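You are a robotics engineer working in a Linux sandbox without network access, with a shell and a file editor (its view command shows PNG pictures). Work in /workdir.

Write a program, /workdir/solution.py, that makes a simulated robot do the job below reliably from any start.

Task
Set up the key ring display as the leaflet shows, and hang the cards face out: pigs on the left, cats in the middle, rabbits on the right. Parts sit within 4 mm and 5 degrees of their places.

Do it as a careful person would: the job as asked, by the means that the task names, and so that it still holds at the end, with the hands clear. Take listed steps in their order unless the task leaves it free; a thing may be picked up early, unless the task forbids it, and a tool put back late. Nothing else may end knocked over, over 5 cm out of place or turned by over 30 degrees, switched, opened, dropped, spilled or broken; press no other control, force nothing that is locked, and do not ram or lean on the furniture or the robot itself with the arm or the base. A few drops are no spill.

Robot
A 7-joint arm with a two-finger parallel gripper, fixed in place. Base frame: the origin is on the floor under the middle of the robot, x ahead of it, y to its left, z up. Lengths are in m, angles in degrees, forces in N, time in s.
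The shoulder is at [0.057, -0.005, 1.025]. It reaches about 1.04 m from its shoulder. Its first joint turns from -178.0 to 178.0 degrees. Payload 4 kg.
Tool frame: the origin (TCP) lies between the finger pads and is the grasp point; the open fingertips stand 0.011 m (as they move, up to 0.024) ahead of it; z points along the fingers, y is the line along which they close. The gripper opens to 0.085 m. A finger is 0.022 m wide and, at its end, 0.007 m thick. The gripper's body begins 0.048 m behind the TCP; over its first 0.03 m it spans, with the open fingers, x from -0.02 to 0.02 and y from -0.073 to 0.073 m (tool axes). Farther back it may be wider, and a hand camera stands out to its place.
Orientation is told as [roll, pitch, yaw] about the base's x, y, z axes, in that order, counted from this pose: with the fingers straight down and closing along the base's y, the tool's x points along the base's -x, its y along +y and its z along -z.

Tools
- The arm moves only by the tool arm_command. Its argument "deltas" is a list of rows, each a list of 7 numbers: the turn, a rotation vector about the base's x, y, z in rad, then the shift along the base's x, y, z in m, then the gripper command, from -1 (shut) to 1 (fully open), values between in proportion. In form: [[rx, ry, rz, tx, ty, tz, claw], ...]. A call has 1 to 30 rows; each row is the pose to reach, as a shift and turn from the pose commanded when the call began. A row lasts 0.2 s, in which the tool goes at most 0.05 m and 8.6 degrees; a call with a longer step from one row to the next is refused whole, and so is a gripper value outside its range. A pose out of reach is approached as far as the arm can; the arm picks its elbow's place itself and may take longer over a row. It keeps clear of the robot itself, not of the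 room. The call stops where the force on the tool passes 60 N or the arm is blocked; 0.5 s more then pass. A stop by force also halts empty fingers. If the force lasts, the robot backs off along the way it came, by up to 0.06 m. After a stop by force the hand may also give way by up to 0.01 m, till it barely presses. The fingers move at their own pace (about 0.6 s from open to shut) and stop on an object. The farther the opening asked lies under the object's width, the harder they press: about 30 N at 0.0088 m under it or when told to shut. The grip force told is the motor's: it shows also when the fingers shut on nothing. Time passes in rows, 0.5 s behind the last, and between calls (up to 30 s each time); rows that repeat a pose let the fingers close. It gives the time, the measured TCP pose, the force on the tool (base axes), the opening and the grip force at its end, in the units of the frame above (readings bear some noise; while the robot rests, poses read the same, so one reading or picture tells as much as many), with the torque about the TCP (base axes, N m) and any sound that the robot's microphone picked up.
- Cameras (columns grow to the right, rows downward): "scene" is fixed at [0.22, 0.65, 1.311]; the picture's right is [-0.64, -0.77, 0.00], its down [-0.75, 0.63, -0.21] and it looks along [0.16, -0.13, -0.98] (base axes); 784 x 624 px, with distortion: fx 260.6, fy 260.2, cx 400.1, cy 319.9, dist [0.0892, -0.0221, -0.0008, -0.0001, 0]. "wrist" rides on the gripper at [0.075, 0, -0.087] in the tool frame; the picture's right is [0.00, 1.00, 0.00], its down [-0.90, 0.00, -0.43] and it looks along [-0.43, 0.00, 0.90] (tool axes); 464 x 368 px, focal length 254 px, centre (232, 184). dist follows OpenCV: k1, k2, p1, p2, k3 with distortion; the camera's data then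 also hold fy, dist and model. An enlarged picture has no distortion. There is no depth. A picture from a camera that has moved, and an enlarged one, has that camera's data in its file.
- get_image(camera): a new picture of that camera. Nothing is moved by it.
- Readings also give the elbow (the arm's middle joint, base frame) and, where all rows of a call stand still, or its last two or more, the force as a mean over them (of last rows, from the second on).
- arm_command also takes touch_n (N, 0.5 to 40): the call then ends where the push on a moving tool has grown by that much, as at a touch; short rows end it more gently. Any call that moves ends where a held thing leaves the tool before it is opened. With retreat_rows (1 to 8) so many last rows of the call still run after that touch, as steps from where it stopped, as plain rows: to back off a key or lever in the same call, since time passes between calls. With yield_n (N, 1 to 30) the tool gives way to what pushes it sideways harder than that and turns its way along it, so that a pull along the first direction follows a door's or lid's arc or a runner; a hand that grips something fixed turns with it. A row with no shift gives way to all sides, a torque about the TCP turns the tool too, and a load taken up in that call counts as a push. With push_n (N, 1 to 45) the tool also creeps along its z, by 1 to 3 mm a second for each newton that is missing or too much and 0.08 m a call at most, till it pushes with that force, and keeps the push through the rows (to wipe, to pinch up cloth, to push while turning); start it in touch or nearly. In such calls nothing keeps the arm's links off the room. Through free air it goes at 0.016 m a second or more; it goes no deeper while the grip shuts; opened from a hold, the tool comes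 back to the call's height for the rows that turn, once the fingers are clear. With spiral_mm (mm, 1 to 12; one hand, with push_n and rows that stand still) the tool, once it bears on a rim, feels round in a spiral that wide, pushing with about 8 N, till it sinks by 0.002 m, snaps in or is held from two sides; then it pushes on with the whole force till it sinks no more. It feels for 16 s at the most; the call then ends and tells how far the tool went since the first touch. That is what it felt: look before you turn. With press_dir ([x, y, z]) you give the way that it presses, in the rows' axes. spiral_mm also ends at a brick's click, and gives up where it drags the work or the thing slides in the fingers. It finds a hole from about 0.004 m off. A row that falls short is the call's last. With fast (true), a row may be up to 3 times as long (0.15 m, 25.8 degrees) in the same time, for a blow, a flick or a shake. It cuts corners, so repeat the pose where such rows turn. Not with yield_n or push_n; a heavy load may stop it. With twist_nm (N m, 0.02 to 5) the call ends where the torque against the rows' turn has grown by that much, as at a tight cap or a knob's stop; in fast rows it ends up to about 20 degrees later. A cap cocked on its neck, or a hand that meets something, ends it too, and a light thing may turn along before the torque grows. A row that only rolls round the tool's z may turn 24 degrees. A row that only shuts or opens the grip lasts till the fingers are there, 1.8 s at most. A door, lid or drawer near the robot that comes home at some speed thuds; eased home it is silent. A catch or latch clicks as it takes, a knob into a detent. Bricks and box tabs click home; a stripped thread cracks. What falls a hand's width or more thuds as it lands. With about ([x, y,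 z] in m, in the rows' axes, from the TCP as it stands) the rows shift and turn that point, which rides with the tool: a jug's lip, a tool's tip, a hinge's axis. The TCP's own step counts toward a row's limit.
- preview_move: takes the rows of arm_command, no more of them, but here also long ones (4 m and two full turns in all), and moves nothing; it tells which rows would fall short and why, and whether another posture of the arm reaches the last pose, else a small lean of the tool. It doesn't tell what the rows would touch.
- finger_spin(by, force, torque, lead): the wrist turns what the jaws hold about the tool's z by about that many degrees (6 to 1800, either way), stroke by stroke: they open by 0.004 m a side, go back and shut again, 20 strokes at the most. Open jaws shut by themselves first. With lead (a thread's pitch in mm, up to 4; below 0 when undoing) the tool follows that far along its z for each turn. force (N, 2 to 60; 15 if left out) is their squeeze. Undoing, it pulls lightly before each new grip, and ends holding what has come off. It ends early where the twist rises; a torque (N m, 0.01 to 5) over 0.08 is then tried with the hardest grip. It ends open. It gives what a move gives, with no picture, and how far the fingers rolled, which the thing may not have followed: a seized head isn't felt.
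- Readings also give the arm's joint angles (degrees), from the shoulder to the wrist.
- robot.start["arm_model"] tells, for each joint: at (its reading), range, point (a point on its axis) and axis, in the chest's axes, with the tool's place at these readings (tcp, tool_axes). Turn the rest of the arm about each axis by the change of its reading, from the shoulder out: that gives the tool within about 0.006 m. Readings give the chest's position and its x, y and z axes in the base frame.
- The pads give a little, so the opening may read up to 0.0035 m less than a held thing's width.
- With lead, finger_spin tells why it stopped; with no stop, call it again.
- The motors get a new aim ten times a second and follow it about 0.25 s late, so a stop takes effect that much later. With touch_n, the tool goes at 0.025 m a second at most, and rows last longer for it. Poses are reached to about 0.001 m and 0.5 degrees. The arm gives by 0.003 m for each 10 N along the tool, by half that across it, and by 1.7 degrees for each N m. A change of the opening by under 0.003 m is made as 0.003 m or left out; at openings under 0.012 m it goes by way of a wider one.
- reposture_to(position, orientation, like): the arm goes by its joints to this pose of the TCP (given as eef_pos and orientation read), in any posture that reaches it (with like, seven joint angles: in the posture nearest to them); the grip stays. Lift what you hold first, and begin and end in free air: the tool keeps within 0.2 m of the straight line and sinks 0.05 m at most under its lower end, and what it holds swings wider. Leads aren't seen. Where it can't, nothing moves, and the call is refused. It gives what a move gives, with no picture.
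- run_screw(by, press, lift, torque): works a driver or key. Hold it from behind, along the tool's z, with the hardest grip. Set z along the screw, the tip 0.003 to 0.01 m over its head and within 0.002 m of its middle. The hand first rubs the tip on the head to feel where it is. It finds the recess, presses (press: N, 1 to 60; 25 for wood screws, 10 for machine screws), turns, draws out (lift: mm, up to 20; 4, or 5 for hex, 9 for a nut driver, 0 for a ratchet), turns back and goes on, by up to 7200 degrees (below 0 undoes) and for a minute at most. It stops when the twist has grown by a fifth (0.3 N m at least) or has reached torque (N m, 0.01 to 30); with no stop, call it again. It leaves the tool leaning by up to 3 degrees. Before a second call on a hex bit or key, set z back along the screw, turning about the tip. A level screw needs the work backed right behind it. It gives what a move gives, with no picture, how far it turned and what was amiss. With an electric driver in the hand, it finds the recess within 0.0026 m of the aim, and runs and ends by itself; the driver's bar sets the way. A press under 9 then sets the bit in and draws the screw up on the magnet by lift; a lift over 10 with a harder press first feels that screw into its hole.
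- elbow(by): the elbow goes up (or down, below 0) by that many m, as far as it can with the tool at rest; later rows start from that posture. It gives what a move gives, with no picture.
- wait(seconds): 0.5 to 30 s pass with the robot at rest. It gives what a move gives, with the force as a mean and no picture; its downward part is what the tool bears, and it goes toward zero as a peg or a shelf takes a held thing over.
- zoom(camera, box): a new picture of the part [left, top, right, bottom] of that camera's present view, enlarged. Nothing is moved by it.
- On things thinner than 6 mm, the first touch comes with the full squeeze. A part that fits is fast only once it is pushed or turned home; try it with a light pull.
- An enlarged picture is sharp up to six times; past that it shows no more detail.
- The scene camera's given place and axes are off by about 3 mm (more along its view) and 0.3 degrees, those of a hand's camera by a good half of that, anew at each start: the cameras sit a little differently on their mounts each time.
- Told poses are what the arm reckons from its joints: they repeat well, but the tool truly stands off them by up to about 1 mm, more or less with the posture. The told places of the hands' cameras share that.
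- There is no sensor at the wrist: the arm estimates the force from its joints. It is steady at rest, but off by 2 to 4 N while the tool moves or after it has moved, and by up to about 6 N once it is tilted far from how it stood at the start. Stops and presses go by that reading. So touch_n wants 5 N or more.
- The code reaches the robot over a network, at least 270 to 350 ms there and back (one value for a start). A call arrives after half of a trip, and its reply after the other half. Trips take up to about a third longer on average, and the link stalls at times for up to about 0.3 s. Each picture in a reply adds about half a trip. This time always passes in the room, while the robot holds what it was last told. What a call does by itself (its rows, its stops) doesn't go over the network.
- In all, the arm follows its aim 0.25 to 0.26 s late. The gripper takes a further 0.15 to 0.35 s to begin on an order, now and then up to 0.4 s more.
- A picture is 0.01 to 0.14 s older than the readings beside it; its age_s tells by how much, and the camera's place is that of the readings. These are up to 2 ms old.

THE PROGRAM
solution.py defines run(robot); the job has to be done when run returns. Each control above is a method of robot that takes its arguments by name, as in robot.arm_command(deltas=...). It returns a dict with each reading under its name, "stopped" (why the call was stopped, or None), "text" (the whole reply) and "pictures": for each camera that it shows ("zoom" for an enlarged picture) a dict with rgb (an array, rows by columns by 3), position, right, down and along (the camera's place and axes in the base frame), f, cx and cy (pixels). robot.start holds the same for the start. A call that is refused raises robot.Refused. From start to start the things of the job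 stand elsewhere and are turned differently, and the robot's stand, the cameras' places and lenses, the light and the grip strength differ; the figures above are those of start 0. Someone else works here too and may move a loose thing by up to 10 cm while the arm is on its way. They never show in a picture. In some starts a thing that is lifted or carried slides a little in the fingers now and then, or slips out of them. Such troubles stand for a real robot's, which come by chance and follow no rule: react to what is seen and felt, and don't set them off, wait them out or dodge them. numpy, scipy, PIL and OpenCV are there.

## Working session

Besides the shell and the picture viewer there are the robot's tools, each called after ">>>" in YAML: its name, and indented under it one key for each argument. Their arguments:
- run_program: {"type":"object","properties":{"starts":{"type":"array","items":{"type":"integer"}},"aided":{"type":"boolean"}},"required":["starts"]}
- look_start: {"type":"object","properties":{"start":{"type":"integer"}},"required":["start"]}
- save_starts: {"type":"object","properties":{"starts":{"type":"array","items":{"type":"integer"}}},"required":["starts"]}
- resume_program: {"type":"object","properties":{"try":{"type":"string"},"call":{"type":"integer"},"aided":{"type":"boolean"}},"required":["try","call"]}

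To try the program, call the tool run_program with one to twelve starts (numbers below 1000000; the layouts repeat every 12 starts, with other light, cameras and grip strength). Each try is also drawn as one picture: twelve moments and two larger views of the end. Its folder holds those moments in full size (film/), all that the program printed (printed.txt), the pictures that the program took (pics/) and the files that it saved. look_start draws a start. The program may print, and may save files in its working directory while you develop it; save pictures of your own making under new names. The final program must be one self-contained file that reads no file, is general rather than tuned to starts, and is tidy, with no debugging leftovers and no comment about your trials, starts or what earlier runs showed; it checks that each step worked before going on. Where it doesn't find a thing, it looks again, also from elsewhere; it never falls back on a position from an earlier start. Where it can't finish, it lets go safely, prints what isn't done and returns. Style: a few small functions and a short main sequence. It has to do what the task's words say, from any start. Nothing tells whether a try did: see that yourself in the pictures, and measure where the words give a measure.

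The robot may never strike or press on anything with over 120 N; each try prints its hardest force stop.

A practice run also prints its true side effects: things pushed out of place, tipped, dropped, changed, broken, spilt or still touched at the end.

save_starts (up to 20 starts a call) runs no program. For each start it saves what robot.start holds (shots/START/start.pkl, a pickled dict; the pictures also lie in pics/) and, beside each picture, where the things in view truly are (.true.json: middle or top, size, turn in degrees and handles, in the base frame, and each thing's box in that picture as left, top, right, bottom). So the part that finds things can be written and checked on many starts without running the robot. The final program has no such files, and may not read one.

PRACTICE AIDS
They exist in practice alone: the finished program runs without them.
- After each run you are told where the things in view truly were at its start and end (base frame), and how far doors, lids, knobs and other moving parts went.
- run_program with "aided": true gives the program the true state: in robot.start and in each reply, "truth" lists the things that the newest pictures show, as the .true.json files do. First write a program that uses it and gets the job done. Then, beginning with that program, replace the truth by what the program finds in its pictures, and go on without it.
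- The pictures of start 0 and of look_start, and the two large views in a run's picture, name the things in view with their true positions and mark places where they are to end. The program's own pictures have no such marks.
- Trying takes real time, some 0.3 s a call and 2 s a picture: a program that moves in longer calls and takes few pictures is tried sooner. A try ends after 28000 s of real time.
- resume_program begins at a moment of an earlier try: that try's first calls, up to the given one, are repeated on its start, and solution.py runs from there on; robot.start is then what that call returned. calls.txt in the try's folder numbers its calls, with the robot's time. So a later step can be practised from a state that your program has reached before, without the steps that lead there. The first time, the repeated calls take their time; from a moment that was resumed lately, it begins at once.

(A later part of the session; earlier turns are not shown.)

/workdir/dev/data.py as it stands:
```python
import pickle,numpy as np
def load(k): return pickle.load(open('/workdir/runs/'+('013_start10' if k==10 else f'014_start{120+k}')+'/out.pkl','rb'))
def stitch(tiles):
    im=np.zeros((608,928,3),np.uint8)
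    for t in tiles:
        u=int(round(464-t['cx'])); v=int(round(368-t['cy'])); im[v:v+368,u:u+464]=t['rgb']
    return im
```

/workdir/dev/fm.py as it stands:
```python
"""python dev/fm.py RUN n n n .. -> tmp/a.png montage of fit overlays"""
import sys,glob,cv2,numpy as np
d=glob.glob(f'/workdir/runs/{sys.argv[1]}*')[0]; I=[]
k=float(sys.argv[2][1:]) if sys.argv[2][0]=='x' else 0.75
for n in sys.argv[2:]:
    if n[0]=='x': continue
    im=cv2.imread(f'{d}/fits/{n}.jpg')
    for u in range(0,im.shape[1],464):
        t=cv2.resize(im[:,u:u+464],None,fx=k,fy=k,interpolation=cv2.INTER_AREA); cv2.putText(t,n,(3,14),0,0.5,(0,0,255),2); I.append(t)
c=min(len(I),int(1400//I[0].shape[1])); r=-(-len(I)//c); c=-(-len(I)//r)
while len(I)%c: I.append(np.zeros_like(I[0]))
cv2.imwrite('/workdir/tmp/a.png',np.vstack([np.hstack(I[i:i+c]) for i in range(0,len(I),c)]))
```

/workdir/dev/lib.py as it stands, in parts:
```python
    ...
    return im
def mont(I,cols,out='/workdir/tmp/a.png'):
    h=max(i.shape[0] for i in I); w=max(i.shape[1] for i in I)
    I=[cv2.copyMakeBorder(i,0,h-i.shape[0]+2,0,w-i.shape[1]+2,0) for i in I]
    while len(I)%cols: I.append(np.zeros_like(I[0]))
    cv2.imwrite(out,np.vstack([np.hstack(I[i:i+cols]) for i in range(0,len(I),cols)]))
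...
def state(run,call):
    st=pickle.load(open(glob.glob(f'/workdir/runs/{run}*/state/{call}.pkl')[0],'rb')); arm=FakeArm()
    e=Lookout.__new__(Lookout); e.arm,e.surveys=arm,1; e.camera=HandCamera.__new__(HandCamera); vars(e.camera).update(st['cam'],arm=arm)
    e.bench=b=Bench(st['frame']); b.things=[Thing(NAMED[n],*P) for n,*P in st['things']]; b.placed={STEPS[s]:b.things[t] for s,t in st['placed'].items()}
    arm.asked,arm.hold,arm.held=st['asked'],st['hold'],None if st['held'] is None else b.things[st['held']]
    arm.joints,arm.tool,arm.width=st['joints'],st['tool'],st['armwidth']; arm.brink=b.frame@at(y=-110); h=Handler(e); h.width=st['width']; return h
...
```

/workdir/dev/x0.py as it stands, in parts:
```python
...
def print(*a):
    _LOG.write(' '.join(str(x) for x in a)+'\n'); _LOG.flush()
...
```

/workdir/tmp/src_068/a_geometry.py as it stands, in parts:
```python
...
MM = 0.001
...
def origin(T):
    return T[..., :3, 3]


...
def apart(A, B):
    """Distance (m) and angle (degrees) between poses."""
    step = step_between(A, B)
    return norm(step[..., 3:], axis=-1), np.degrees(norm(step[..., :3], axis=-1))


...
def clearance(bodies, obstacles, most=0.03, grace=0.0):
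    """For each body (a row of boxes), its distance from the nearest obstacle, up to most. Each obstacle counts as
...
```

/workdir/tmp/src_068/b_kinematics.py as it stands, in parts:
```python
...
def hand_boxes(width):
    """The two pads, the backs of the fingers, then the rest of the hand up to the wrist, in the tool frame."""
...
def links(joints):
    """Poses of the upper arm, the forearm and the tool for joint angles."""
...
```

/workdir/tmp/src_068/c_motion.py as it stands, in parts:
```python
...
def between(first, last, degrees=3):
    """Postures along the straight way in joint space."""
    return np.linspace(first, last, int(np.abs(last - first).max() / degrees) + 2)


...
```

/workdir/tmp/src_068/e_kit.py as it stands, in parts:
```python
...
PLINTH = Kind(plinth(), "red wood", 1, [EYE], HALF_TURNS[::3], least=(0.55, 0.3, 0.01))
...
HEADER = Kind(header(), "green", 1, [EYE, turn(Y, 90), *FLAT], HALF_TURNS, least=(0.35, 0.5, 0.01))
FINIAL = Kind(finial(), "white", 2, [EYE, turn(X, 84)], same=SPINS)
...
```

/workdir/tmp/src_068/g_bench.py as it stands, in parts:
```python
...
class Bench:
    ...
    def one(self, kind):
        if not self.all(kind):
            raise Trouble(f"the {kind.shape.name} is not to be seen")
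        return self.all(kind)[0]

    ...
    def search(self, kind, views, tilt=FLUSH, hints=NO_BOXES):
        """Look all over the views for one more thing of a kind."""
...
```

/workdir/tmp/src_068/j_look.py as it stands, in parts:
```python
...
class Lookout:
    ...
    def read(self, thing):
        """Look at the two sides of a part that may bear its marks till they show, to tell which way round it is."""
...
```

```bash
cd /workdir && awk '$1>=1525 && $1<=1545' runs/068_start37/moves.txt | cut -c1-200; awk '$1>=1466 && $1<=1552' runs/068_start37/log.txt | cut -c1-120 | tail -32; cat tmp/cl.py; cat src/c_motion.py
```

```text
1525 rep 0 dt7.9  [263.5 477.3 967.5] [  12.4   52.2 -161. ] q [  79   37  -25   99 -110  -79   55] F [-1.7  1.  -0.8] w85.2 
1528 rep 0 dt7.0  [268.1 498.  981.7] [  36.9   22.1 -109. ] q [  71   33  -29   94 -117  -72  118] F [-0.2  0.1  0.2] w85.2 
1531 rep 0 dt4.6  [287.6 492.9 961.3] [  18.4   30.2 -125.7] q [  61   29  -30  100 -120  -55  106] F [0.5 2.1 0.6] w85.2 
1532 rep 0 dt2.3  [271.1 492.  981.3] [   4.    35.9 -139.1] q [  55   24  -36  106 -117  -48   92] F [ 0.   0.2 -1.1] w85.2 
1535 rep 0 dt4.3  [ 290.   491.2 1021. ] [   3.8   41.6 -142.4] q [  53   22  -39  106 -113  -51   87] F [-0.5 -0.8 -0.2] w85.2 
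1536 rep 0 dt1.9  [ 352.7  519.2 1086.4] [  -2.    49.8 -144.3] q [  47   18  -35  102 -110  -42   92] F [-1.3  0.9  0.2] w85.2 
1537 rep 0 dt6.7  [ 470.   310.8 1032.6] [ -64.8   30.9 -160.4] q [-14  36 -26 104 -64  64  74] F [-1.1 -0.6  0.6] w85.2 
1539 rep 0 dt5.1  [ 446.9  321.  1051.5] [-52.8   8.3 175.3] q [ 12  14  -1 114 -70  51  34] F [-1.6  2.2  0.3] w85.2 
1541 rep 0 dt4.0  [409.5 238.6 983.8] [-59.4 -10.8 167.5] q [  0  23   6 127 -76  66  45] F [-1.6 -0.7  0.6] w85.2 
1542 rep 0 dt4.0  [515.  346.7 950.8] [-39.6  16.7 164.4] q [ 24  24  -5 114 -78  17  34] F [ 2.7 -6.1 -2.2] w85.2 
1543 rep 0 dt3.8  [ 509.8  508.1 1104. ] [-55.2  40.3 144.3] q [ 51  23 -13 101 -80 -32  24] F [-2.8 -1.1  0. ] w85.2 
1544 rep 0 dt3.3  [ 393.   557.1 1126. ] [-79.1  53.5 125.4] q [ 66  32 -22 107 -64 -72   8] F [-3.1 -2.1  0.1] w85.2 
1545 rep 0 dt2.8  [ 233.3  535.5 1028.1] [-55.   37.3 139.7] q [ 80  32 -28 107 -92 -73   2] F [-0.6 -1.5  1.2] w85.2 
1527 3275s fit#547 peg [0.02 -0.2] [-0.3 -5.5 0] [-1.2 0.1 -0.3] ERR [-2.7 1.8 46.4]
1529 3278s fit#548 plinth [0.79 0.95] [-0.1 0 0] [0 -0.5 0.5] ERR [-0.7 -0.6 -1.2]
1529 3278s fit#549 plinth [0.79 0.95] [0 0.1 0] [0 -0.4 0.5] ERR [-0.7 -0.6 -1.1]
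1533 3282s fit#550 plinth [0.78 0.94] [-0.1 0.2 0] [-0.4 0 -0.8] ERR [-1 -0.8 -1.9]
1533 3283s fit#551 plinth [0.78 0.94] [-0.2 0.1 0] [-0.4 0 -0.8] ERR [-1 -0.8 -1.9]
1537 3295s reposture_to 0 F [-1.1 -0.6 0.6] w85.2 THUD
1538 3297s fit#552 plinth [0.23 0.08] [0.2 0.2 0.1] [-0.4 0.1 0.6] ERR [-63.1 -60.7 -1.3]
1538 3297s fit#553 plinth [0.31 0.06] [1.2 -1.3 -0.1] [-5.8 -6.9 0] ERR [-61.6 -69.4 -1.8]
1538 3297s fit#554 plinth [0.36 0.06] [2.5 -2.4 0.9] [-7.4 -5.6 -0.2] ERR [-62.6 -69 -1.5]
1538 3297s fit#555 plinth [0.31 0.28] [5.8 -0.9 3.8] [8.3 -6.6 4.7] ERR [-52.1 -60 2.2]
1540 3302s fit#556 plinth [0.29 0.3] [-0.3 0 0.1] [-0.5 -0.7 -0.2] ERR [-62.5 -61.3 -2.1]
1540 3302s fit#557 plinth [0.33 0.32] [0.1 0.6 1.1] [1.5 -1.7 -2.4] ERR [-60.4 -60.5 -4.3]
1540 3302s fit#558 plinth [0.34 0.37] [0.6 2.1 -4] [14 -11.9 0.7] ERR [-46.2 -57.1 -2.8]
1540 3302s fit#559 plinth [0.32 0.46] [1.3 2.8 -5.6] [16.2 -27.8 -8.5] ERR [-29.6 -60.3 -14]
1546 3315s fit#560 plinth [0.34 0] [-0.2 -0.2 -0.2] [0.7 -0.3 0.5] ERR [-40.1 -104 -1.4]
1546 3315s fit#561 plinth [0.32 0] [1.2 -0.3 0.5] [8.7 1.1 1.2] ERR [-35.7 -97.2 -0.7]
1546 3315s fit#562 plinth [0.34 0.06] [-0.5 -1.7 0.5] [-3.2 1.2 0.7] ERR [-43.9 -108.2 -1]
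1546 3316s fit#563 plinth [0.35 0] [0.9 -1.3 -4.3] [2.8 13 7.7] ERR [-51.2 -95.9 4.2]
1548 3318s fit#564 plinth [0.3 0.09] [0 0.2 -0.2] [-0.2 0.3 -0.4] ERR [-41.2 -104.3 -2.3]
1548 3318s fit#565 plinth [0.35 0.04] [0.6 0.3 -1.5] [2.6 -0.5 -1.3] ERR [-38.6 -102.8 -3.2]
1548 3319s fit#566 plinth [0.37 0.04] [1 -1 -4.6] [6.7 -2.8 -0.6] ERR [-35.5 -98.9 -2.8]
1548 3319s fit#567 plinth [0.33 0] [3.3 1.7 -2.9] [3.6 -6.4 3.1] ERR [-31 -102.8 -0.2]
1550 3322s fit#568 plinth [0.32 0.03] [0.1 0.2 0.2] [-0.9 0.5 0] ERR [-41.8 -104.6 -1.9]
1550 3322s fit#569 plinth [0.38 0.09] [-0.4 0.4 0.7] [-3.8 8.4 0.5] ERR [-49.6 -101.3 -1.4]
1550 3322s fit#570 plinth [0.37 0.03] [0.4 -0.6 0.7] [-3.3 8.9 -0.7] ERR [-49.1 -100 -2.4]
1550 3322s fit#571 plinth [0.4 0.11] [0 -6 -1.8] [22.1 16.2 6.8] ERR [-33.1 -75.4 6.4]
1552 3325s fit#572 plinth [0.34 0.03] [0 0 0.3] [0.6 -0.7 0.6] ERR [-39.9 -104.4 -1.3]
1552 3325s fit#573 plinth [0.4 0.1] [0.1 -0.3 -2.3] [4.6 2.1 0.3] ERR [-39.3 -99.5 -1.5]
1552 3325s fit#574 plinth [0.39 0.07] [3.7 -1.1 -2.9] [3.8 3.8 4.1] ERR [-38.9 -99.1 2.6]
1552 3326s fit#575 plinth [0.4 0.11] [1.2 -2.5 -3.9] [15 -1.3 2.3] ERR [-27.9 -99.3 0.4]
1552 3326s recall 
1552 3331s inspect header[0 12 224] x[1 0 0] z[0 0 1] 
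"""python tmp/cl.py RUN STATE first last: clearance along logged moves"""
exec(open('/workdir/dev/lib.py').read())
import re
run,st,a,b=sys.argv[1],*map(int,sys.argv[2:5]); h=state(run,st); arm=h.arm; prev=None
for l in open(glob.glob(f'/workdir/runs/{run}*/moves.txt')[0]):
    n=int(l.split()[0]); q=np.array(re.search(r' q \[([^\]]*)\]',l)[1].split(),float); arm.width=float(re.search(r' w([\d.]+)',l)[1])*MM
    if a<=n<=b and prev is not None:
        J=between(prev,q,2); hand=links(J)[2][:,None]@arm.boxes(); ab=arm_boxes(J); out=[]
        for t in h.bench.things:
            if t is arm.held: continue
            c=[clearance(x,t.boxes,0.06).min() for x in (hand,ab)]
            if min(c)<0.04: out.append('%s %.0f/%.0f'%(t.kind.shape.name,c[0]/MM,c[1]/MM))
        print(n,l.split()[1],l.split()[3],np.abs(q-prev).max(),out)
    prev=q
# ---------------------------------------------------------------- moving the arm

FLIP = np.diag([-1.0, 1, -1])
BERTH = 25 * MM


def between(first, last, degrees=3):
    """Postures along the straight way in joint space."""
    return np.linspace(first, last, int(np.abs(last - first).max() / degrees) + 2)


def swings_wide(first, last):
    """Whether the tool strays too far from the straight line for one reposture."""
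    way = origin(links(between(first, last))[2])
    aside = norm(way - np.linspace(way[0], way[-1], len(way)), axis=1).max()
    return aside > 0.12 or way[:, 2].min() < min(way[0, 2], way[-1, 2]) - 0.03


def straying(points, ends, rein, brink):
    """The ways to these points from where a carried thing should be: within rein of the line between two ends, and
    not much nearer to the bench's front edge than they are, or than the brink (a frame whose y points away from it)."""
    line = ends[1] - ends[0]
    off = points - ends[0] - np.clip((points - ends[0]) @ line / (line @ line + 1e-9), 0, 1)[:, None] * line
    over = (np.append(ends, [origin(brink)], 0) @ brink[:3, 1]).min() - max(rein - 0.06, 0) / 4 - points @ brink[:3, 1]
    return unit(off) * np.clip(norm(off, axis=1, keepdims=True) - rein, 0, 0.15) - np.clip(over, 0, 0.15)[:, None] * brink[:3, 1]


def reined(joints, *bounds):
    """Postures like these in which the TCP does not stray."""
    for _ in range(4):
        points = origin(links(joints[:, None] + np.eye(8, 7, -1))[2])
        joints = joints - (straying(points[:, 0], *bounds)[:, None] @ np.linalg.pinv(points[:, 1:] - points[:, :1], 0.02))[:, 0]
    return joints


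class Arm:
    """The robot with its last readings, the opening asked of its fingers, and what it holds at which pose in the tool."""

    def __init__(self, robot):
        self.robot, self.asked, self.gripped, self.held, self.hold, self.brink = robot, OPEN, 0, None, EYE, EYE
        self.note(robot.start)

    def take(self, thing):
        self.held, self.hold = thing, inv(self.tool) @ thing.pose

    def boxes(self):
        """The hand and what it holds, in the tool frame."""
        return np.concatenate([hand_boxes(self.width), self.hold @ self.held.kind.shape.boxes if self.held else NO_BOXES])

    def screens(self):
        """What of the hand and its load hides things from its camera, in the tool frame."""
        return np.concatenate([hand_screens(self.width), self.hold @ self.held.kind.shape.screens if self.held else NO_BOXES])

    def locate(self, tool):
        self.tool = tool
        if self.held:
            self.held.pose = tool @ self.hold

    def note(self, reply):
        rotation = Rotation.from_euler("xyz", reply["orientation"], degrees=True).as_matrix()
        self.locate(pose(rotation @ FLIP, reply["eef_pos"]))
        self.joints, self.width, self.reply = np.array(reply["joint angles"]), reply["width"], reply
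        if self.held and self.width < self.gripped - 3.5 * MM:
            self.held.lost, self.held = True, None
            raise Slipped("a thing slipped out of the fingers")
        return reply["stopped"]

    def rows(self, steps, openings=None, **options):
        openings = np.full(len(steps), self.asked) if openings is None else openings
        self.asked, claws = openings[-1], np.clip(2 * np.array(openings) / OPEN - 1, -1, 1)
        return self.note(self.robot.arm_command(deltas=np.column_stack([steps, claws]).tolist(), **options))

    def fingers(self, opening):
        self.rows(np.zeros((4, 6)), [opening] * 4)

    def follow(self, poses, **options):
        """Go through these poses, one a row. Gives the reason if the move was stopped."""
        last = self.tool
        for first in range(0, len(poses), 30):
            part = poses[first:first + 30]
            stopped, last = self.rows(step_between(last, part), **options), part[-1]
            if stopped:
                return stopped

    def line(self, goal, pace=0.025, **options):
        return self.follow(straight(self.tool, goal, pace), **options)

    def go(self, goal, pace=0.025):
        """Go straight through free air, and make sure of having arrived."""
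        for _ in range(2):
            if self.line(goal, pace):
                raise Trouble("the arm met something")
            distance, angle = apart(self.tool, goal)
            if distance < 1.5 * MM and angle < 1:
                return
        if distance > 3 * MM or angle > 2:
            raise Trouble("the arm fell short of a pose")

    def feel(self, goal, way, pace, force=6):
        """Come to the goal along a direction, unless something is in the way: a touch that is felt twice in the
        same spot. Gives whether the way was free."""
        left = np.inf
        for _ in range(5):
            before, left = left, (origin(goal) - origin(self.tool)) @ way
            if before - left < MM or before < np.inf and left < 3 * MM:
                break
            if not self.follow(straight(shift(-left * way) @ goal, goal, pace), touch_n=force):
                return True
            pace = min(pace, 2 * MM)
        return False

    def bodies(self, joints):
        return np.concatenate([links(joints)[2][:, None] @ self.boxes(), arm_boxes(joints)], 1)

    def stops(self, goal, obstacles, rein):
        """Free postures round the way to a goal, those with the least detour first."""
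        ends = np.array([self.joints, goal])
        stops = ends[0] + np.clip(rng.uniform(-0.3, 1.3, (300, 1)), 0, 1) * (goal - ends[0])
        stops += rng.normal(size=(300, 7)) * rng.uniform(3, 35, (300, 1)) * [0.5, 0.7, 0.5, 0.7, 0.7, 0.7, 0.7]
        stops = reined(stops, origin(links(ends)[2]), 0.6 * rein, self.brink)
        stops = stops[(np.abs(stops) < JOINT_LIMITS).all(1) & (stops[:, 3] > 10)]
        stops = stops[clearance(self.bodies(stops), obstacles) > BERTH]
        detour = sum(norm(stops - end, axis=1) + 400 * apart(links(stops)[2], links(end)[2])[0] for end in ends)
        return stops[np.argsort(detour)]

    def route(self, goal, obstacles, rein):
        """Postures from here to the goal with free straight ways between them, or None. The ways keep a berth from
        each obstacle as wide as their ends do, keep the TCP from straying, and shun the posture
        with both shoulder and wrist stretched straight."""
        ends = np.array([self.joints, goal])
        bodies, bent = self.bodies(ends), min(np.hypot(ends[:, 1], ends[:, 5]).min(), 25) - 3
        grace, line = [BERTH - clearance(bodies, [obstacle], BERTH).min() for obstacle in obstacles], origin(links(ends)[2])

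        def free(joints):
            return (np.hypot(joints[:, 1], joints[:, 5]).min() > bent
                    and np.abs(straying(origin(links(joints[::2])[2]), line, rein, self.brink)).max() < MM
                    and clearance(self.bodies(joints), obstacles, BERTH, grace).min() > BERTH - 3 * MM)

        def joined(ways, stop):
            """The first of these ways, or one that ends near the stop, led on to the stop; None if none is free."""
            near = sorted(ways[1:], key=lambda way: norm(way[-1] - stop) + 15 * len(way))
            return next((way + [stop] for way in ways[:1] + near[:2] if free(between(way[-1], stop))), None)

        leaving, arriving = [[self.joints]], [[goal]]
        if clearance(bodies[1:], obstacles)[0] < 5 * MM:
            return None
        if joined(leaving, goal):
            return [goal]
        for _ in range(3):
            for stop in self.stops(goal, obstacles, rein)[::2]:
                out, back = joined(leaving, stop), joined(arriving, stop)
                if out and back:
                    return out[1:] + back[-2::-1]
                leaving, arriving = leaving + [out] * bool(out), arriving + [back] * bool(back)

    def reposture(self, joints, splits=3):
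        """Go by the joints, in halves where the way is too curved for one go."""
        if not (splits and swings_wide(self.joints, joints)):
            tool = links(joints)[2]
            with warnings.catch_warnings():
                warnings.simplefilter("ignore")
                angles = Rotation.from_matrix(tool[:3, :3] @ FLIP).as_euler("xyz", degrees=True)
            try:
                if self.note(self.robot.reposture_to(position=origin(tool).tolist(), orientation=angles.tolist(),
                                                     like=joints.tolist())):
                    raise Trouble("the arm met something on its way")
                return True
            except self.robot.Refused:
                splits = min(splits, 2)
        return splits and self.reposture((self.joints + joints) / 2, splits - 1) and self.reposture(joints, splits - 1)

    def clear_of(self, tool, obstacles):
        """A pose with room all round, as near to this one as a straight way out leads."""
        ways = unit(np.array([Z, -tool[:3, 2], Z - tool[:3, 2], *(rng.normal(size=(30, 3)) + Z - tool[:3, 2])]))
        lengths = np.arange(13) * 0.01
        tools = (shift(ways[:, None] * lengths[:, None]) @ tool).reshape(-1, 1, 4, 4)
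        room = clearance(tools @ self.boxes(), obstacles, 1.5 * BERTH).reshape(len(ways), -1)
        if room[0, 0] > BERTH:
            return tool
        worth = room - 0.1 * lengths - 0.004 * np.minimum(efforts(tools)[1].min(1), 99).reshape(room.shape)
        worth[np.minimum.accumulate(room, 1) < room[0, 0] - MM] = -np.inf
        return tool if worth.max() < worth[0, 0] + 3 * MM else tools[worth.argmax(), 0]

    def leave(self, obstacles):
        if (outside := self.clear_of(self.tool, obstacles)) is not self.tool:
            self.line(outside, 0.012)

    def reach(self, goal, obstacles, then=(), like=None):
        """Go round the obstacles to a pose, in a posture from which straight moves reach the poses in then, and
        like the one given. What the hand holds is carried near the straight line. Gives whether there is a way."""
        self.leave(obstacles)
        reins = [(0.09, 2), (0.18, 2), (0.3, 3)] * bool(self.held) + [(2.0, 5)]
        for entry, (rein, count) in itertools.product((self.clear_of(goal, obstacles), goal), reins):
            (joints,), (cost,) = efforts(np.array([[entry, goal, *then]]), obstacles)
            cost += swing(joints, self.joints if like is None else like)
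            for best in np.argsort(cost)[:min(count, np.isfinite(cost).sum())]:
                stops = self.route(reaching(entry, joints[best]), np.concatenate([obstacles, STAND]), rein)
                if stops and all(self.reposture(stop) for stop in stops):
                    if entry is not goal:
                        self.go(goal, 0.012)
                    return True
        return False

    def travel(self, goal, obstacles, then=(), like=None):
        if not self.reach(goal, obstacles, then, like):
            raise Trouble("the arm found no way")
```

```bash
cd /workdir && export OMP_NUM_THREADS=1 OPENBLAS_NUM_THREADS=1; ls runs/068_start37/state | tr '\n' ' ' | tail -c 300; echo; python tmp/cl.py 068_start37 1465 1528 1545; cat src/b_kinematics.py; grep -n "^1537\|^1536" runs/068_start37/calls.txt | cut -c1-600
```

```text
512.pkl 533.pkl 547.pkl 567.pkl 579.pkl 591.pkl 601.pkl 633.pkl 64.pkl 645.pkl 675.pkl 68.pkl 684.pkl 697.pkl 709.pkl 722.pkl 753.pkl 765.pkl 789.pkl 79.pkl 801.pkl 827.pkl 839.pkl 865.pkl 873.pkl 889.pkl 89.pkl 901.pkl 911.pkl 918.pkl 928.pkl 935.pkl 945.pkl 954.pkl 965.pkl 973.pkl 983.pkl 993.pkl 
1528 rep dt7.0 63.0 ['post 32/60', 'peg 35/60', 'header 40/60', 'finial 38/60']
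1531 rep dt4.6 17.0 ['panel 35/60', 'post 28/60', 'peg 39/60', 'peg 29/60', 'header 32/60']
1532 rep dt2.3 14.0 ['panel 35/60', 'post 28/60', 'peg 37/60', 'peg 29/60', 'header 32/60', 'finial 37/60']
1535 rep dt4.3 5.0 ['post 33/60', 'header 35/60', 'finial 31/60']
1536 rep dt1.9 9.0 ['header 35/60', 'finial 30/60']
1537 rep dt6.7 106.0 ['finial 39/60']
1539 rep dt5.1 40.0 []
1541 rep dt4.0 15.0 []
1542 rep dt4.0 49.0 ['post 35/60', 'finial 21/60']
1543 rep dt3.8 49.0 ['post 34/60', 'header 28/60', 'finial 18/60']
1544 rep dt3.3 40.0 []
1545 rep dt2.8 28.0 ['post 37/60', 'header 22/60', 'finial 28/60']
# ---------------------------------------------------------------- the arm's shape

SHOULDER = np.array([0.06, 0.0, 1.025])
UPPER_ARM, FOREARM, HAND = 0.4208, 0.3143, 0.3095
JOINT_LIMITS = np.array([172, 122, 100, 142, 170, 114, 168.0])
SWIVELS = np.arange(-75.0, 76, 15)
OPEN = 0.085
NO_BOXES = np.zeros((0, 4, 4))
STAND = np.array([box((-160, 130), (-100, 210), (600, 750)), box((10, 110), 100, (750, 1000)),
                  box((-100, -25), (135, 205), (750, 1500)), at(-30, 200, 1520) @ turn(Z, 45) @ box(100, 230, 90)])


def fingertip(width):
    """How far the fingertips stand ahead of the TCP at this opening."""
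    return np.interp(width, [0, 0.02, 0.035, 0.046, 0.06, 0.072, OPEN], [24.1, 23.8, 22.6, 21.2, 18.5, 15.3, 11]) * MM


@lru_cache
def hand_boxes(width):
    """The two pads, the backs of the fingers, then the rest of the hand up to the wrist, in the tool frame."""
    w, tip = width / 2 / MM, fingertip(width) / MM
    return np.array([box(22, (s * w, s * (w + 7.5)), (tip - 38, tip)) for s in (-1, 1)]
                    + [box(14, (s * w, s * (w + 13.5)), (tip - 38, tip - 7)) for s in (-1, 1)]
                    + [box(28, 2 * w + 34, (tip - 46, tip - 38)), box(39, 2 * w + 70, (tip - 60, tip - 45)),
                       box(39, 124 + 0.6 * w, (-100, tip - 60)), box(76, 84, (-200, -100)),
                       box((-53, -30), 30, (-122, -84)), box((40, 97), 28, (-125, -83)),
                       box((33, 79), 92, (-170, -134)), box(88, 88, (-355, -200))])


@lru_cache
def hand_screens(width):
    """The parts of the hand that hide things from its camera."""
    w, tip = width / 2 / MM, fingertip(width) / MM
    knuckles = [box(39, (s * (0.8 * w + 2), s * (w + 35)), (-60, tip - 38)) for s in (-1, 1)]
    return np.concatenate([hand_boxes(width)[:4], knuckles, [box(39, 124, (-100, -53))]])


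def links(joints):
    """Poses of the upper arm, the forearm and the tool for joint angles."""
    q = np.moveaxis(np.asarray(joints, float), -1, 0)
    upper = shift(SHOULDER) @ turn(Z, q[0]) @ turn(Y, q[1]) @ at(y=-11.8)
    fore = upper @ shift(Z * UPPER_ARM) @ turn(Z, -q[2]) @ turn(Y, q[3]) @ at(y=12.8)
    tool = fore @ shift(Z * FOREARM) @ turn(Z, -q[4]) @ turn(Y, q[5]) @ turn(Z, 180 - q[6]) @ shift(Z * HAND)
    return upper, fore, tool


def arm_boxes(joints):
    upper, fore, _ = links(joints)
    return np.stack([upper @ box(90, 110, (100, 460)), fore @ box(84, 96, (-40, 340))], -3)


def postures(tools):
    """For each tool pose: joint angles for several places of the elbow, and how strained each is (inf: no reach)."""
    to_wrist = (origin(tools) - HAND * tools[:, :3, 2] - SHOULDER)[:, None]
    far = norm(to_wrist, axis=-1, keepdims=True)
    line = to_wrist / far
    foot = (UPPER_ARM ** 2 - FOREARM ** 2 + far ** 2) / (2 * far)
    up, swivel = unit(Z - line * line[..., 2:]), np.radians(SWIVELS)[:, None]
    radius = np.sqrt(np.maximum(UPPER_ARM ** 2 - foot ** 2, 0))
    elbow = unit(foot * line + radius * (np.cos(swivel) * up + np.sin(swivel) * np.cross(line, up)))
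    side = np.where((elbow[..., :2] * line[..., :2]).sum(-1) < 0, -1, 1)
    q1, q2 = heading(elbow * side[..., None]), side * np.degrees(np.arccos(elbow[..., 2]))
    upper = (turn(Z, q1) @ turn(Y, q2))[..., :3, :3]
    fore = (unit(to_wrist - UPPER_ARM * elbow)[..., None, :] @ upper)[..., 0, :]
    q3, q4 = -heading(fore), np.degrees(np.arccos(np.clip(fore[..., 2], -1, 1)))
    wrist = np.swapaxes(upper @ (turn(Z, -q3) @ turn(Y, q4))[..., :3, :3], -1, -2) @ tools[:, None, :3, :3]
    q5, q6 = -heading(wrist[..., 2]), np.degrees(np.arccos(np.clip(wrist[..., 2, 2], -1, 1)))
    q = np.stack([q1, q2, q3, q4, q5, q6, heading(wrist[..., 2, :])], -1)
    q = (np.concatenate([q, q * [1, 1, 1, 1, 1, -1, 1] + [0, 0, 0, 0, 180, 0, 180]], 1) + 180) % 360 - 180
    spare = JOINT_LIMITS - np.abs(q)
    strain = np.abs(q) @ [0, 0, 0.006, 0, 0.003, 0, 0.001] + 0.04 * np.maximum(15 - spare, 0).sum(-1)
    strain += np.maximum(far[..., 0] - 0.70, 0) / 0.02 + 0.02 * np.maximum(25 - np.hypot(q[..., 1], q[..., 5]), 0)
    return q, np.where((spare > 0).all(-1) & (far[..., 0] < 0.731), strain, np.inf)


def efforts(ways, obstacles=NO_BOXES):
    """For ways made of tool poses: the postures at their starts, and the cost of going the way from each."""
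    joints, strain = postures(ways.reshape(-1, 4, 4))
    joints, strain = joints.reshape(*ways.shape[:2], -1, 7), strain.reshape(*ways.shape[:2], -1)
    jumps = np.abs(np.diff(joints, axis=1)).max((1, 3), initial=0)
    cost = strain.max(1) + 0.02 * np.maximum(jumps - 45, 0)
    bodies = arm_boxes(np.swapaxes(joints, 1, 2)[np.isfinite(cost)]).reshape(-1, 2 * ways.shape[1], 4, 4)
    room = clearance(bodies, np.concatenate([obstacles, STAND]), 0.02)
    cost[np.isfinite(cost)] += np.where(room < 0.01, np.inf, 50 * (0.02 - room))
    return joints[:, 0], cost


def swing(joints, others):
    """How wide the hand swings between postures: widest where the wrist flips over."""
    return np.abs(joints - others) @ [0, 0, 0.003, 0, 0.004, 0.01, 0.001]


def reaching(tool, joints):
    """The joint angles near the given ones that reach this pose exactly."""
    for _ in range(3):
        tools = links(joints + np.eye(8, 7, -1))[2]
        slopes = step_between(tools[0], tools[1:]).T
        joints = joints + np.linalg.lstsq(slopes, step_between(tools[0], tool), rcond=0.01)[0]
    return joints


1536:1536 3420.4 s reposture_to
1537:1537 3427.1 s reposture_to
```

```bash
cd /workdir && export OMP_NUM_THREADS=1 OPENBLAS_NUM_THREADS=1; cat > tmp/du.py <<'E'
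exec(open('/workdir/dev/lib.py').read())
import re
rows=[]
for f in sorted(glob.glob('/workdir/runs/06[68]_*/moves.txt')):
    prev=None
    for l in open(f):
        n=int(l.split()[0]); q=np.array(re.search(r' q \[([^\]]*)\]',l)[1].split(),float); k=l.split()[1]; dt=float(l.split()[3][2:])
        if prev is not None and k=='rep' and prev[0]==n-1 and prev[2]=='rep':
            J=between(prev[1],q,1); T=links(J)[2]; P=origin(T); L=norm(np.diff(P,axis=0),axis=1)
            ang=apart(T[1:],T[:-1])[1]
            rows.append((f.split('/')[-2],n,dt,np.abs(q-prev[1]).max(),L.sum(),L.max()*len(L),ang.sum(),P[:,2].min()-min(P[0,2],P[-1,2]),norm(P-np.linspace(P[0],P[-1],len(P)),axis=1).max(),prev[1],q))
        prev=(n,q,k)
pickle.dump(rows,open('/workdir/tmp/du.pkl','wb'))
A=np.array([r[2:9] for r in rows]); print(len(A))
import matplotlib; matplotlib.use('Agg'); import matplotlib.pyplot as plt
fig,ax=plt.subplots(1,3,figsize=(15,5))
for a,c in zip(ax,(1,2,4)):
    a.plot(A[:,c],A[:,0],'.',ms=3)
    for r in rows:
        if r[0]=='068_start37' and r[1]==1537: a.plot(r[2+c],r[2],'r*',ms=12); print(r)
plt.tight_layout(); plt.savefig('/workdir/tmp/a.png',dpi=80)
E
python tmp/du.py
```

```text
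3255Traceback (most recent call last):
  File "/workdir/tmp/du.py", line 15, in <module>
    import matplotlib; matplotlib.use('Agg'); import matplotlib.pyplot as plt
    ^^^^^^^^^^^^^^^^^
ModuleNotFoundError: No module named 'matplotlib'
```

```bash
cd /workdir && export OMP_NUM_THREADS=1 OPENBLAS_NUM_THREADS=1; cat > tmp/du2.py <<'E'
import pickle,numpy as np,cv2
np.set_printoptions(linewidth=200,suppress=True,precision=2)
rows=pickle.load(open('/workdir/tmp/du.pkl','rb')); A=np.array([r[2:9] for r in rows])
im=np.full((500,1200,3),255,np.uint8)
for k,(c,s) in enumerate(((1,2.2),(2,500),(4,1.5))):
    for r in rows:
        hit=r[0]=='068_start37' and r[1]==1537
        cv2.circle(im,(int(400*k+r[2+c]*s),int(500-r[2]*35)),5 if hit else 1,(0,0,255) if hit else (0,0,0),-1)
cv2.imwrite('/workdir/tmp/a.png',im)
print([r for r in rows if r[0]=='068_start37' and r[1]==1537])
E
python tmp/du2.py
```

```text
[('068_start37', 1537, 6.7, np.float64(106.0), np.float64(0.3525914642641579), np.float64(0.5256282468096544), np.float64(59.373966555570576), np.float64(-0.0023874276886080015), np.float64(0.11862271471078976), array([  47.,   18.,  -35.,  102., -110.,  -42.,   92.]), array([-14.,  36., -26., 104., -64.,  64.,  74.]))]
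```

View /workdir/tmp/a.png

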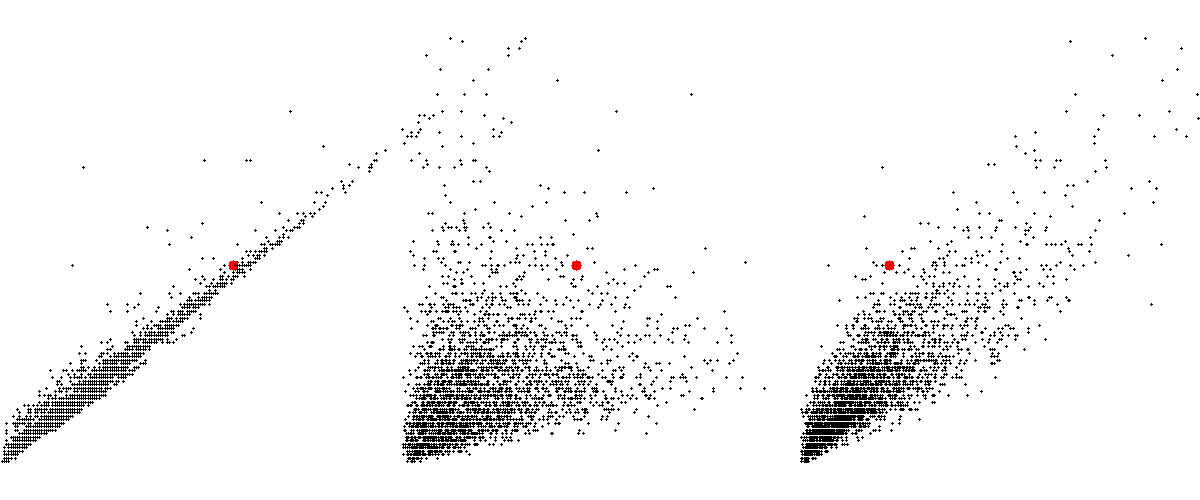

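```bash
cd /workdir && export OMP_NUM_THREADS=1 OPENBLAS_NUM_THREADS=1; cat > tmp/du3.py <<'E'
exec(open('/workdir/dev/lib.py').read())
rows=pickle.load(open('/workdir/tmp/du.pkl','rb')); A=np.array([r[2:9] for r in rows]); runs=np.array([r[0] for r in rows])
D=np.array([np.abs(r[10]-r[9]) for r in rows]); top=D.argmax(1)
res=np.zeros(len(A))
for run in set(runs):
    m=runs==run; res[m]=A[m,0]-0.0485*A[m,1]; res[m]-=np.median(res[m])
for j in range(7): print(j,(top==j).sum(),np.polyfit(A[top==j,1],res[top==j],1)*[100,1],np.percentile(res[top==j],[5,50,95]))
print(np.percentile(res,[1,10,50,90,97,99]))
for k in np.argsort(-res)[:32].tolist()+[i for i,r in enumerate(rows) if r[0]=='068_start37' and r[1]==1537]:
    r=rows[k]; print(r[0][4:],r[1],'dt',r[2],'res%.1f'%res[k],'L%.2f Lmax%.2f ang%.0f sink%.3f aside%.3f'%r[4:9],r[9].astype(int),r[10].astype(int))
E
python tmp/du3.py
```

```text
0 308 [-0.55  0.08] [-0.41 -0.14  0.6 ]
1 147 [-0.51  0.04] [-0.34 -0.11  0.53]
2 141 [-0.6   0.11] [-0.4  -0.13  0.65]
3 283 [-0.46  0.03] [-0.39 -0.13  0.51]
4 669 [0.11 0.  ] [-0.2   0.01  0.43]
5 497 [0.14 0.01] [-0.16  0.01  0.63]
6 1210 [0.17 0.  ] [-0.18  0.04  0.59]
[-0.43 -0.22  0.    0.26  0.7   1.02]
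start35 758 dt 9.5 res6.6 L0.11 Lmax0.12 ang55 sink-0.006 aside0.008 [ 51  27 -12  75  19  55 -30] [67 29 -9 69 26 81  8]
start25 797 dt 9.7 res4.0 L0.15 Lmax0.28 ang157 sink0.000 aside0.048 [  85   42  -19   99   49   58 -107] [ 92  41  -7 130 113  63 -14]
start37 957 dt 6.7 res3.7 L0.05 Lmax0.07 ang19 sink-0.000 aside0.005 [ 74  44  -2  89 -14  39  81] [85 51 -1 70  2 60 48]
start39 918 dt 11.1 res3.6 L0.12 Lmax0.16 ang177 sink0.000 aside0.033 [  83   49  -23   98   64   69 -112] [ 83  40 -24 129 115  70  20]
start37 1896 dt 7.8 res3.1 L0.11 Lmax0.19 ang131 sink-0.002 aside0.043 [  64   53    0   98 -100   60  -23] [ 70  47   1  78 -39  53  44]
start38 771 dt 9.7 res3.1 L0.12 Lmax0.20 ang160 sink0.000 aside0.041 [ 92  45 -14 102  61  62 -94] [ 82  41 -24 132 119  71  18]
start34 981 dt 9.7 res3.0 L0.15 Lmax0.31 ang204 sink-0.015 aside0.060 [ 78  48   5  71 161 -72 143] [ 47  49   5 120  95 -72  29]
start25 1200 dt 7.7 res2.9 L0.09 Lmax0.14 ang130 sink0.000 aside0.034 [ 88  40 -13 113  68  63 -76] [ 93  44  -2 136 123  56   0]
start28 554 dt 7.3 res2.5 L0.11 Lmax0.14 ang135 sink0.000 aside0.017 [ 62  37  -4  68 -39  66  57] [ 49  32  -2 109 -82  60 -20]
start34 1118 dt 7.9 res2.3 L0.13 Lmax0.27 ang151 sink0.000 aside0.052 [  92   52  -10   90   42   78 -138] [ 89  50 -13 130 105  70 -46]
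start37 1753 dt 7.5 res1.9 L0.28 Lmax0.53 ang128 sink0.000 aside0.120 [ 89  70  37  85   4 -83 -69] [ 91  54 -24  68 -83 -80 -77]
start25 1180 dt 10.1 res1.8 L0.08 Lmax0.09 ang144 sink0.000 aside0.002 [ 47  41  -2 121 -74  44 115] [ 50  41   0 114 -79  53 -32]
start37 606 dt 5.6 res1.8 L0.06 Lmax0.10 ang98 sink0.000 aside0.018 [ 80  30 -10 123  86  48 -44] [ 88  40   1 141 128  56   5]
start34 2014 dt 5.6 res1.6 L0.06 Lmax0.07 ang87 sink-0.001 aside0.013 [ 42  34 -27 118 -45   7 -41] [ 52  26 -20 130 -26 -15  17]
start39 476 dt 8.5 res1.6 L0.29 Lmax0.31 ang117 sink-0.006 aside0.020 [ 75  33   5 117  59  53  35] [ 92  33   1 106  55  40 -84]
start36 74 dt 5.9 res1.6 L0.07 Lmax0.15 ang123 sink0.000 aside0.025 [ 51  44 -29  75 -24  46  19] [ 40  63 -34  84 -68  49 -45]
start37 342 dt 5.4 res1.6 L0.16 Lmax0.30 ang110 sink0.000 aside0.049 [ 46  48 -29  40   4  87 -17] [ 59  37 -31  82  53  37  32]
start24 110 dt 5.4 res1.5 L0.09 Lmax0.18 ang90 sink0.000 aside0.040 [  76   45  -29   92  -92  -63 -121] [ 74  40 -12 124 -34 -59 -89]
start39 991 dt 4.4 res1.5 L0.06 Lmax0.10 ang50 sink0.000 aside0.012 [ 69  33  -4 118 -56   3 -25] [ 88  32  -1 126 -62 -34   6]
start39 828 dt 5.5 res1.4 L0.11 Lmax0.22 ang123 sink0.000 aside0.043 [ 46  57   9  73  37  79 -74] [ 53  49  -2 112  93  63 -13]
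start36 294 dt 6.6 res1.2 L0.05 Lmax0.05 ang90 sink0.000 aside0.000 [ 60  71  -2  22 -43  78  -8] [ 57  67   0  27 -50  80 -94]
start39 790 dt 3.9 res1.2 L0.10 Lmax0.10 ang32 sink0.000 aside0.002 [ 84  30   0 104  54  61 -35] [ 91  27  -1 103  53  56 -67]
start44 1206 dt 6.9 res1.2 L0.08 Lmax0.11 ang111 sink-0.014 aside0.024 [ 40  31 -11 122 -65  32  83] [ 15  53 -39 119 -67  35  -9]
start38 903 dt 3.9 res1.2 L0.09 Lmax0.10 ang51 sink0.000 aside0.010 [ 37  27 -34 128 -60  -9   6] [ 42  25 -37 137 -56 -41  38]
start37 1749 dt 3.7 res1.2 L0.05 Lmax0.08 ang42 sink-0.000 aside0.011 [ 92  64  59  59  68 -78 -23] [ 89  66  42  73  45 -87 -27]
start25 1270 dt 3.7 res1.2 L0.14 Lmax0.20 ang71 sink-0.000 aside0.028 [ 13  46 -70 128 -99 -37  27] [ 40  21 -44 135 -70 -41  46]
start40 929 dt 4.2 res1.1 L0.12 Lmax0.13 ang62 sink0.000 aside0.011 [ 22  52 -68 125 -94 -32   4] [ 26  36 -60 130 -79 -41  40]
start24 391 dt 6.9 res1.1 L0.23 Lmax0.30 ang93 sink0.000 aside0.071 [  88   42  -35   88   90   72 -131] [ 45  20 -22 100 104 -25 -46]
start42 717 dt 3.7 res1.1 L0.32 Lmax0.38 ang41 sink0.000 aside0.028 [ 70  35 -14  65 -28  72  76] [80 43 -2 93  2 43 49]
start28 269 dt 4.0 res1.1 L0.15 Lmax0.20 ang37 sink0.000 aside0.028 [  61   51  -42   64   40   16 -116] [  64   56  -44   64   14  -21 -101]
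start37 1983 dt 5.6 res1.1 L0.09 Lmax0.15 ang110 sink0.000 aside0.021 [ 34  48  -6 108 -84  75 -19] [ 38  42  -4  75 -45  86  44]
start44 857 dt 4.5 res1.0 L0.23 Lmax0.27 ang45 sink-0.000 aside0.042 [ 64  52 -52 124  18   5 -80] [ 78  50 -37 122 -28 -37 -44]
start37 1537 dt 6.7 res0.1 L0.35 Lmax0.53 ang59 sink-0.002 aside0.119 [  47   18  -35  102 -110  -42   92] [-14  36 -26 104 -64  64  74]
```

```bash
cd /workdir && python dev/fm.py 068_start37 x0.8 548 550 552 556 560 564 && ls runs/068_start37/pics | tail -3; ls runs/068_start37/film
```

```text
995_zoom.png
998_zoom.json
998_zoom.png
00_0s.png
01_129s.png
02_344s.png
03_825s.png
04_1140s.png
05_1543s.png
06_2240s.png
07_2674s.png
08_3216s.png
09_3663s.png
10_4329s.png
11_5137s.png
```

View /workdir/tmp/a.png

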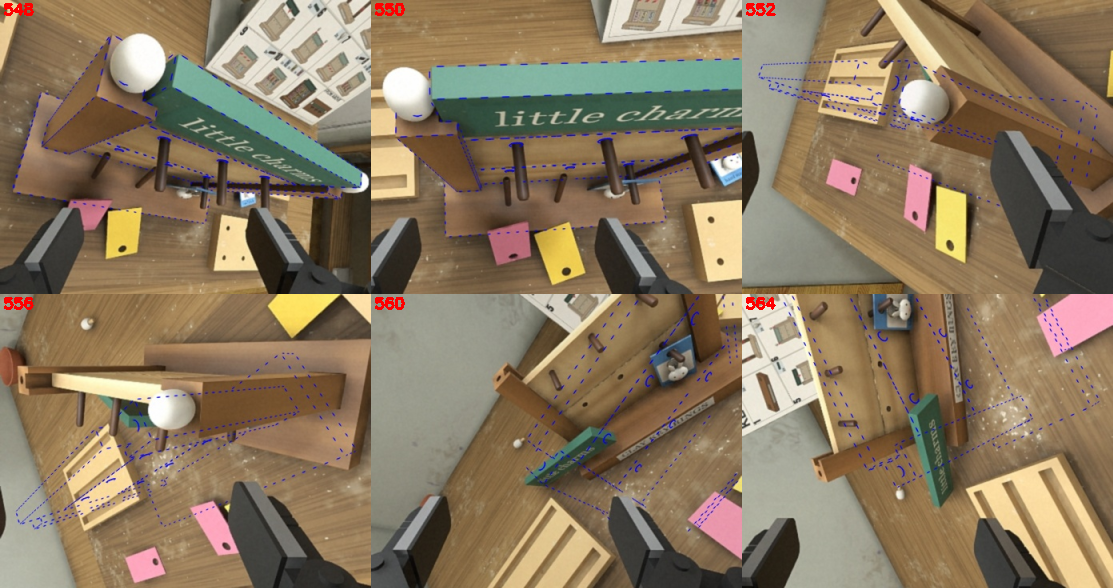

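```bash
cd /workdir && export OMP_NUM_THREADS=1 OPENBLAS_NUM_THREADS=1; cat > tmp/p1.py <<'E'
exec(open('/workdir/dev/lib.py').read())
h=state('068_start37',1465); B=h.bench; arm=h.arm; arm.held=None; arm.width=0.085
D=B.one(PLINTH).pose
for a,b in (([53,22,-39,106,-113,-51,87],[47,18,-35,102,-110,-42,92]),([47,18,-35,102,-110,-42,92],[-14,36,-26,104,-64,64,74])):
  J=np.linspace(a,b,14); T=links(J)[2]
  for q,t in zip(J,T):
    L=inv(D)@t
    print(q.round(),(origin(L)/MM).round(),'z',L[:3,2].round(1),'y',L[:3,1].round(1),[ '%s %.0f'%(u.kind.shape.name,clearance((t@hand_boxes(0.085))[None],u.boxes,0.2)[0]/MM) for u in B.things if u.kind in (HEADER,FINIAL)])
print([(u.kind.shape.name,(origin(inv(D)@u.pose)/MM).round()) for u in B.things if u.kind in (HEADER,FINIAL)])
E
python tmp/p1.py; cat runs/068_start37/pics/1538_*.json | head -40; sed -n '/^def clearance/,/^def /p' src/a_geometry.py
```

```text
[  53.   22.  -39.  106. -113.  -51.   87.] [-66. -49. 255.] z [ 0.1  0.6 -0.8] y [ 1.  -0.1  0. ] ['header 35', 'finial 102', 'finial 31']
[  53.   22.  -39.  106. -113.  -50.   87.] [-65. -44. 260.] z [ 0.1  0.7 -0.7] y [ 1.  -0.1  0. ] ['header 35', 'finial 100', 'finial 30']
[  52.   21.  -38.  105. -113.  -50.   88.] [-63. -38. 265.] z [ 0.1  0.7 -0.7] y [ 1.  -0.1  0. ] ['header 35', 'finial 99', 'finial 30']
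[  52.   21.  -38.  105. -112.  -49.   88.] [-61. -33. 270.] z [ 0.1  0.7 -0.7] y [ 1.  -0.1  0. ] ['header 36', 'finial 97', 'finial 30']
[  51.   21.  -38.  105. -112.  -48.   89.] [-59. -27. 275.] z [ 0.1  0.7 -0.7] y [ 1.  -0.1  0. ] ['header 36', 'finial 96', 'finial 31']
[  51.   20.  -37.  104. -112.  -48.   89.] [-57. -22. 280.] z [ 0.1  0.7 -0.7] y [ 1.  -0.1  0. ] ['header 36', 'finial 95', 'finial 31']
[  50.   20.  -37.  104. -112.  -47.   89.] [-54. -17. 286.] z [ 0.1  0.7 -0.7] y [ 1.  -0.1  0. ] ['header 36', 'finial 94', 'finial 31']
[  50.   20.  -37.  104. -111.  -46.   90.] [-52. -12. 291.] z [ 0.1  0.7 -0.7] y [ 1.  -0.1  0. ] ['header 40', 'finial 93', 'finial 36']
[  49.   20.  -37.  104. -111.  -45.   90.] [-50.  -6. 297.] z [ 0.1  0.7 -0.7] y [ 1.  -0.1 -0. ] ['header 46', 'finial 92', 'finial 41']
[  49.   19.  -36.  103. -111.  -45.   90.] [-47.  -1. 302.] z [ 0.1  0.7 -0.7] y [ 1.  -0.1 -0. ] ['header 52', 'finial 91', 'finial 47']
[  48.   19.  -36.  103. -111.  -44.   91.] [-44.   4. 308.] z [ 0.1  0.7 -0.7] y [ 1.  -0.1 -0. ] ['header 57', 'finial 90', 'finial 53']
[  48.   19.  -36.  103. -110.  -43.   91.] [-41.   8. 314.] z [ 0.1  0.7 -0.7] y [ 1.  -0.1 -0. ] ['header 63', 'finial 89', 'finial 60']
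[  47.   18.  -35.  102. -110.  -43.   92.] [-39.  13. 320.] z [ 0.1  0.8 -0.7] y [ 1.  -0.1 -0. ] ['header 68', 'finial 91', 'finial 66']
[  47.   18.  -35.  102. -110.  -42.   92.] [-36.  18. 326.] z [ 0.1  0.8 -0.6] y [ 1.  -0.1 -0. ] ['header 74', 'finial 93', 'finial 72']
[  47.   18.  -35.  102. -110.  -42.   92.] [-36.  18. 326.] z [ 0.1  0.8 -0.6] y [ 1.  -0.1 -0. ] ['header 74', 'finial 93', 'finial 72']
[  42.   19.  -34.  102. -106.  -34.   91.] [-24.  47. 322.] z [ 0.   0.8 -0.6] y [ 1.  -0.1 -0.1] ['header 68', 'finial 82', 'finial 78']
[  38.   21.  -34.  102. -103.  -26.   89.] [-10.  71. 318.] z [-0.1  0.8 -0.6] y [ 1.  -0.  -0.1] ['header 77', 'finial 72', 'finial 93']
[ 33.  22. -33. 102. -99. -18.  88.] [  6.  90. 313.] z [-0.1  0.8 -0.6] y [ 1.  -0.  -0.2] ['header 73', 'finial 68', 'finial 99']
[ 28.  24. -32. 103. -96.  -9.  86.] [ 23. 103. 308.] z [-0.2  0.8 -0.6] y [ 1.   0.  -0.3] ['header 74', 'finial 69', 'finial 105']
[ 24.  25. -32. 103. -92.  -1.  85.] [ 41. 110. 302.] z [-0.2  0.8 -0.6] y [ 0.9  0.1 -0.3] ['header 68', 'finial 63', 'finial 111']
[ 19.  26. -31. 103. -89.   7.  84.] [ 60. 111. 295.] z [-0.3  0.8 -0.5] y [ 0.9  0.1 -0.4] ['header 60', 'finial 55', 'finial 118']
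[ 14.  28. -30. 103. -85.  15.  82.] [ 79. 107. 289.] z [-0.4  0.8 -0.5] y [ 0.9  0.2 -0.4] ['header 53', 'finial 48', 'finial 129']
[  9.  29. -29. 103. -82.  23.  81.] [ 99.  96. 283.] z [-0.4  0.7 -0.5] y [ 0.9  0.2 -0.5] ['header 55', 'finial 41', 'finial 147']
[  5.  30. -29. 103. -78.  31.  80.] [118.  80. 277.] z [-0.5  0.7 -0.5] y [ 0.8  0.2 -0.5] ['header 54', 'finial 43', 'finial 171']
[  0.  32. -28. 104. -75.  40.  78.] [136.  58. 273.] z [-0.6  0.7 -0.5] y [ 0.8  0.2 -0.6] ['header 58', 'finial 43', 'finial 193']
[ -5.  33. -27. 104. -71.  48.  77.] [154.  32. 270.] z [-0.6  0.6 -0.4] y [ 0.7  0.3 -0.7] ['header 51', 'finial 47', 'finial 200']
[ -9.  35. -27. 104. -68.  56.  75.] [171.   0. 270.] z [-0.7  0.6 -0.4] y [ 0.6  0.3 -0.7] ['header 58', 'finial 50', 'finial 200']
[-14.  36. -26. 104. -64.  64.  74.] [187. -35. 272.] z [-0.8  0.5 -0.4] y [ 0.6  0.3 -0.8] ['header 88', 'finial 75', 'finial 200']
[('header', array([  0.,  13., 209.])), ('finial', array([114.,  13., 226.])), ('finial', array([-114.,   12.,  226.]))]
{"position": [0.5437, 0.145, 1.2225], "right": [0.6926, -0.7212, 0.0017], "down": [-0.7212, -0.6926, -0.0013], "along": [0.0021, -0.0003, -1.0], "f": 508.1, "cx": 464.0, "cy": 368.0, "age_s": 0.035}def clearance(bodies, obstacles, most=0.03, grace=0.0):
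    """For each body (a row of boxes), its distance from the nearest obstacle, up to most. Each obstacle counts as
    farther off by its grace."""
    result = np.full(len(bodies), most)
    boxes = bodies.reshape(-1, 4, 4)[:, :3].transpose(1, 2, 0).astype(np.float32, order="C")
    reach = np.abs(boxes[:, :3]).sum(1) + most
    for obstacle, extra in zip(np.float32(obstacles), np.broadcast_to(grace, len(obstacles))):
        sides, middle, sizes = obstacle[:3, :3], obstacle[:3, 3:], norm(obstacle[:3, :3], axis=0)
        near = np.flatnonzero((np.abs(boxes[:, 3] - middle) < reach + np.abs(sides).sum(1, keepdims=True)).all(0))
        if len(near):
            local = boxes.take(near, 2)
            local[:, 3] -= middle
            local = ((sides / sizes).T @ local.reshape(3, -1)).reshape(3, 4, -1)
            least = (np.abs(local[:, 3]) - np.abs(local[:, :3]).sum(1) - sizes[:, None]).max(0) + extra
            nearer = np.flatnonzero(least < result[near // bodies.shape[1]])
            if len(nearer):
                found = gaps(local.take(nearer, 2), sizes).astype(float) + extra
                np.minimum.at(result, near[nearer] // bodies.shape[1], found)
    return result


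def entering(eye, ways, boxes):
```

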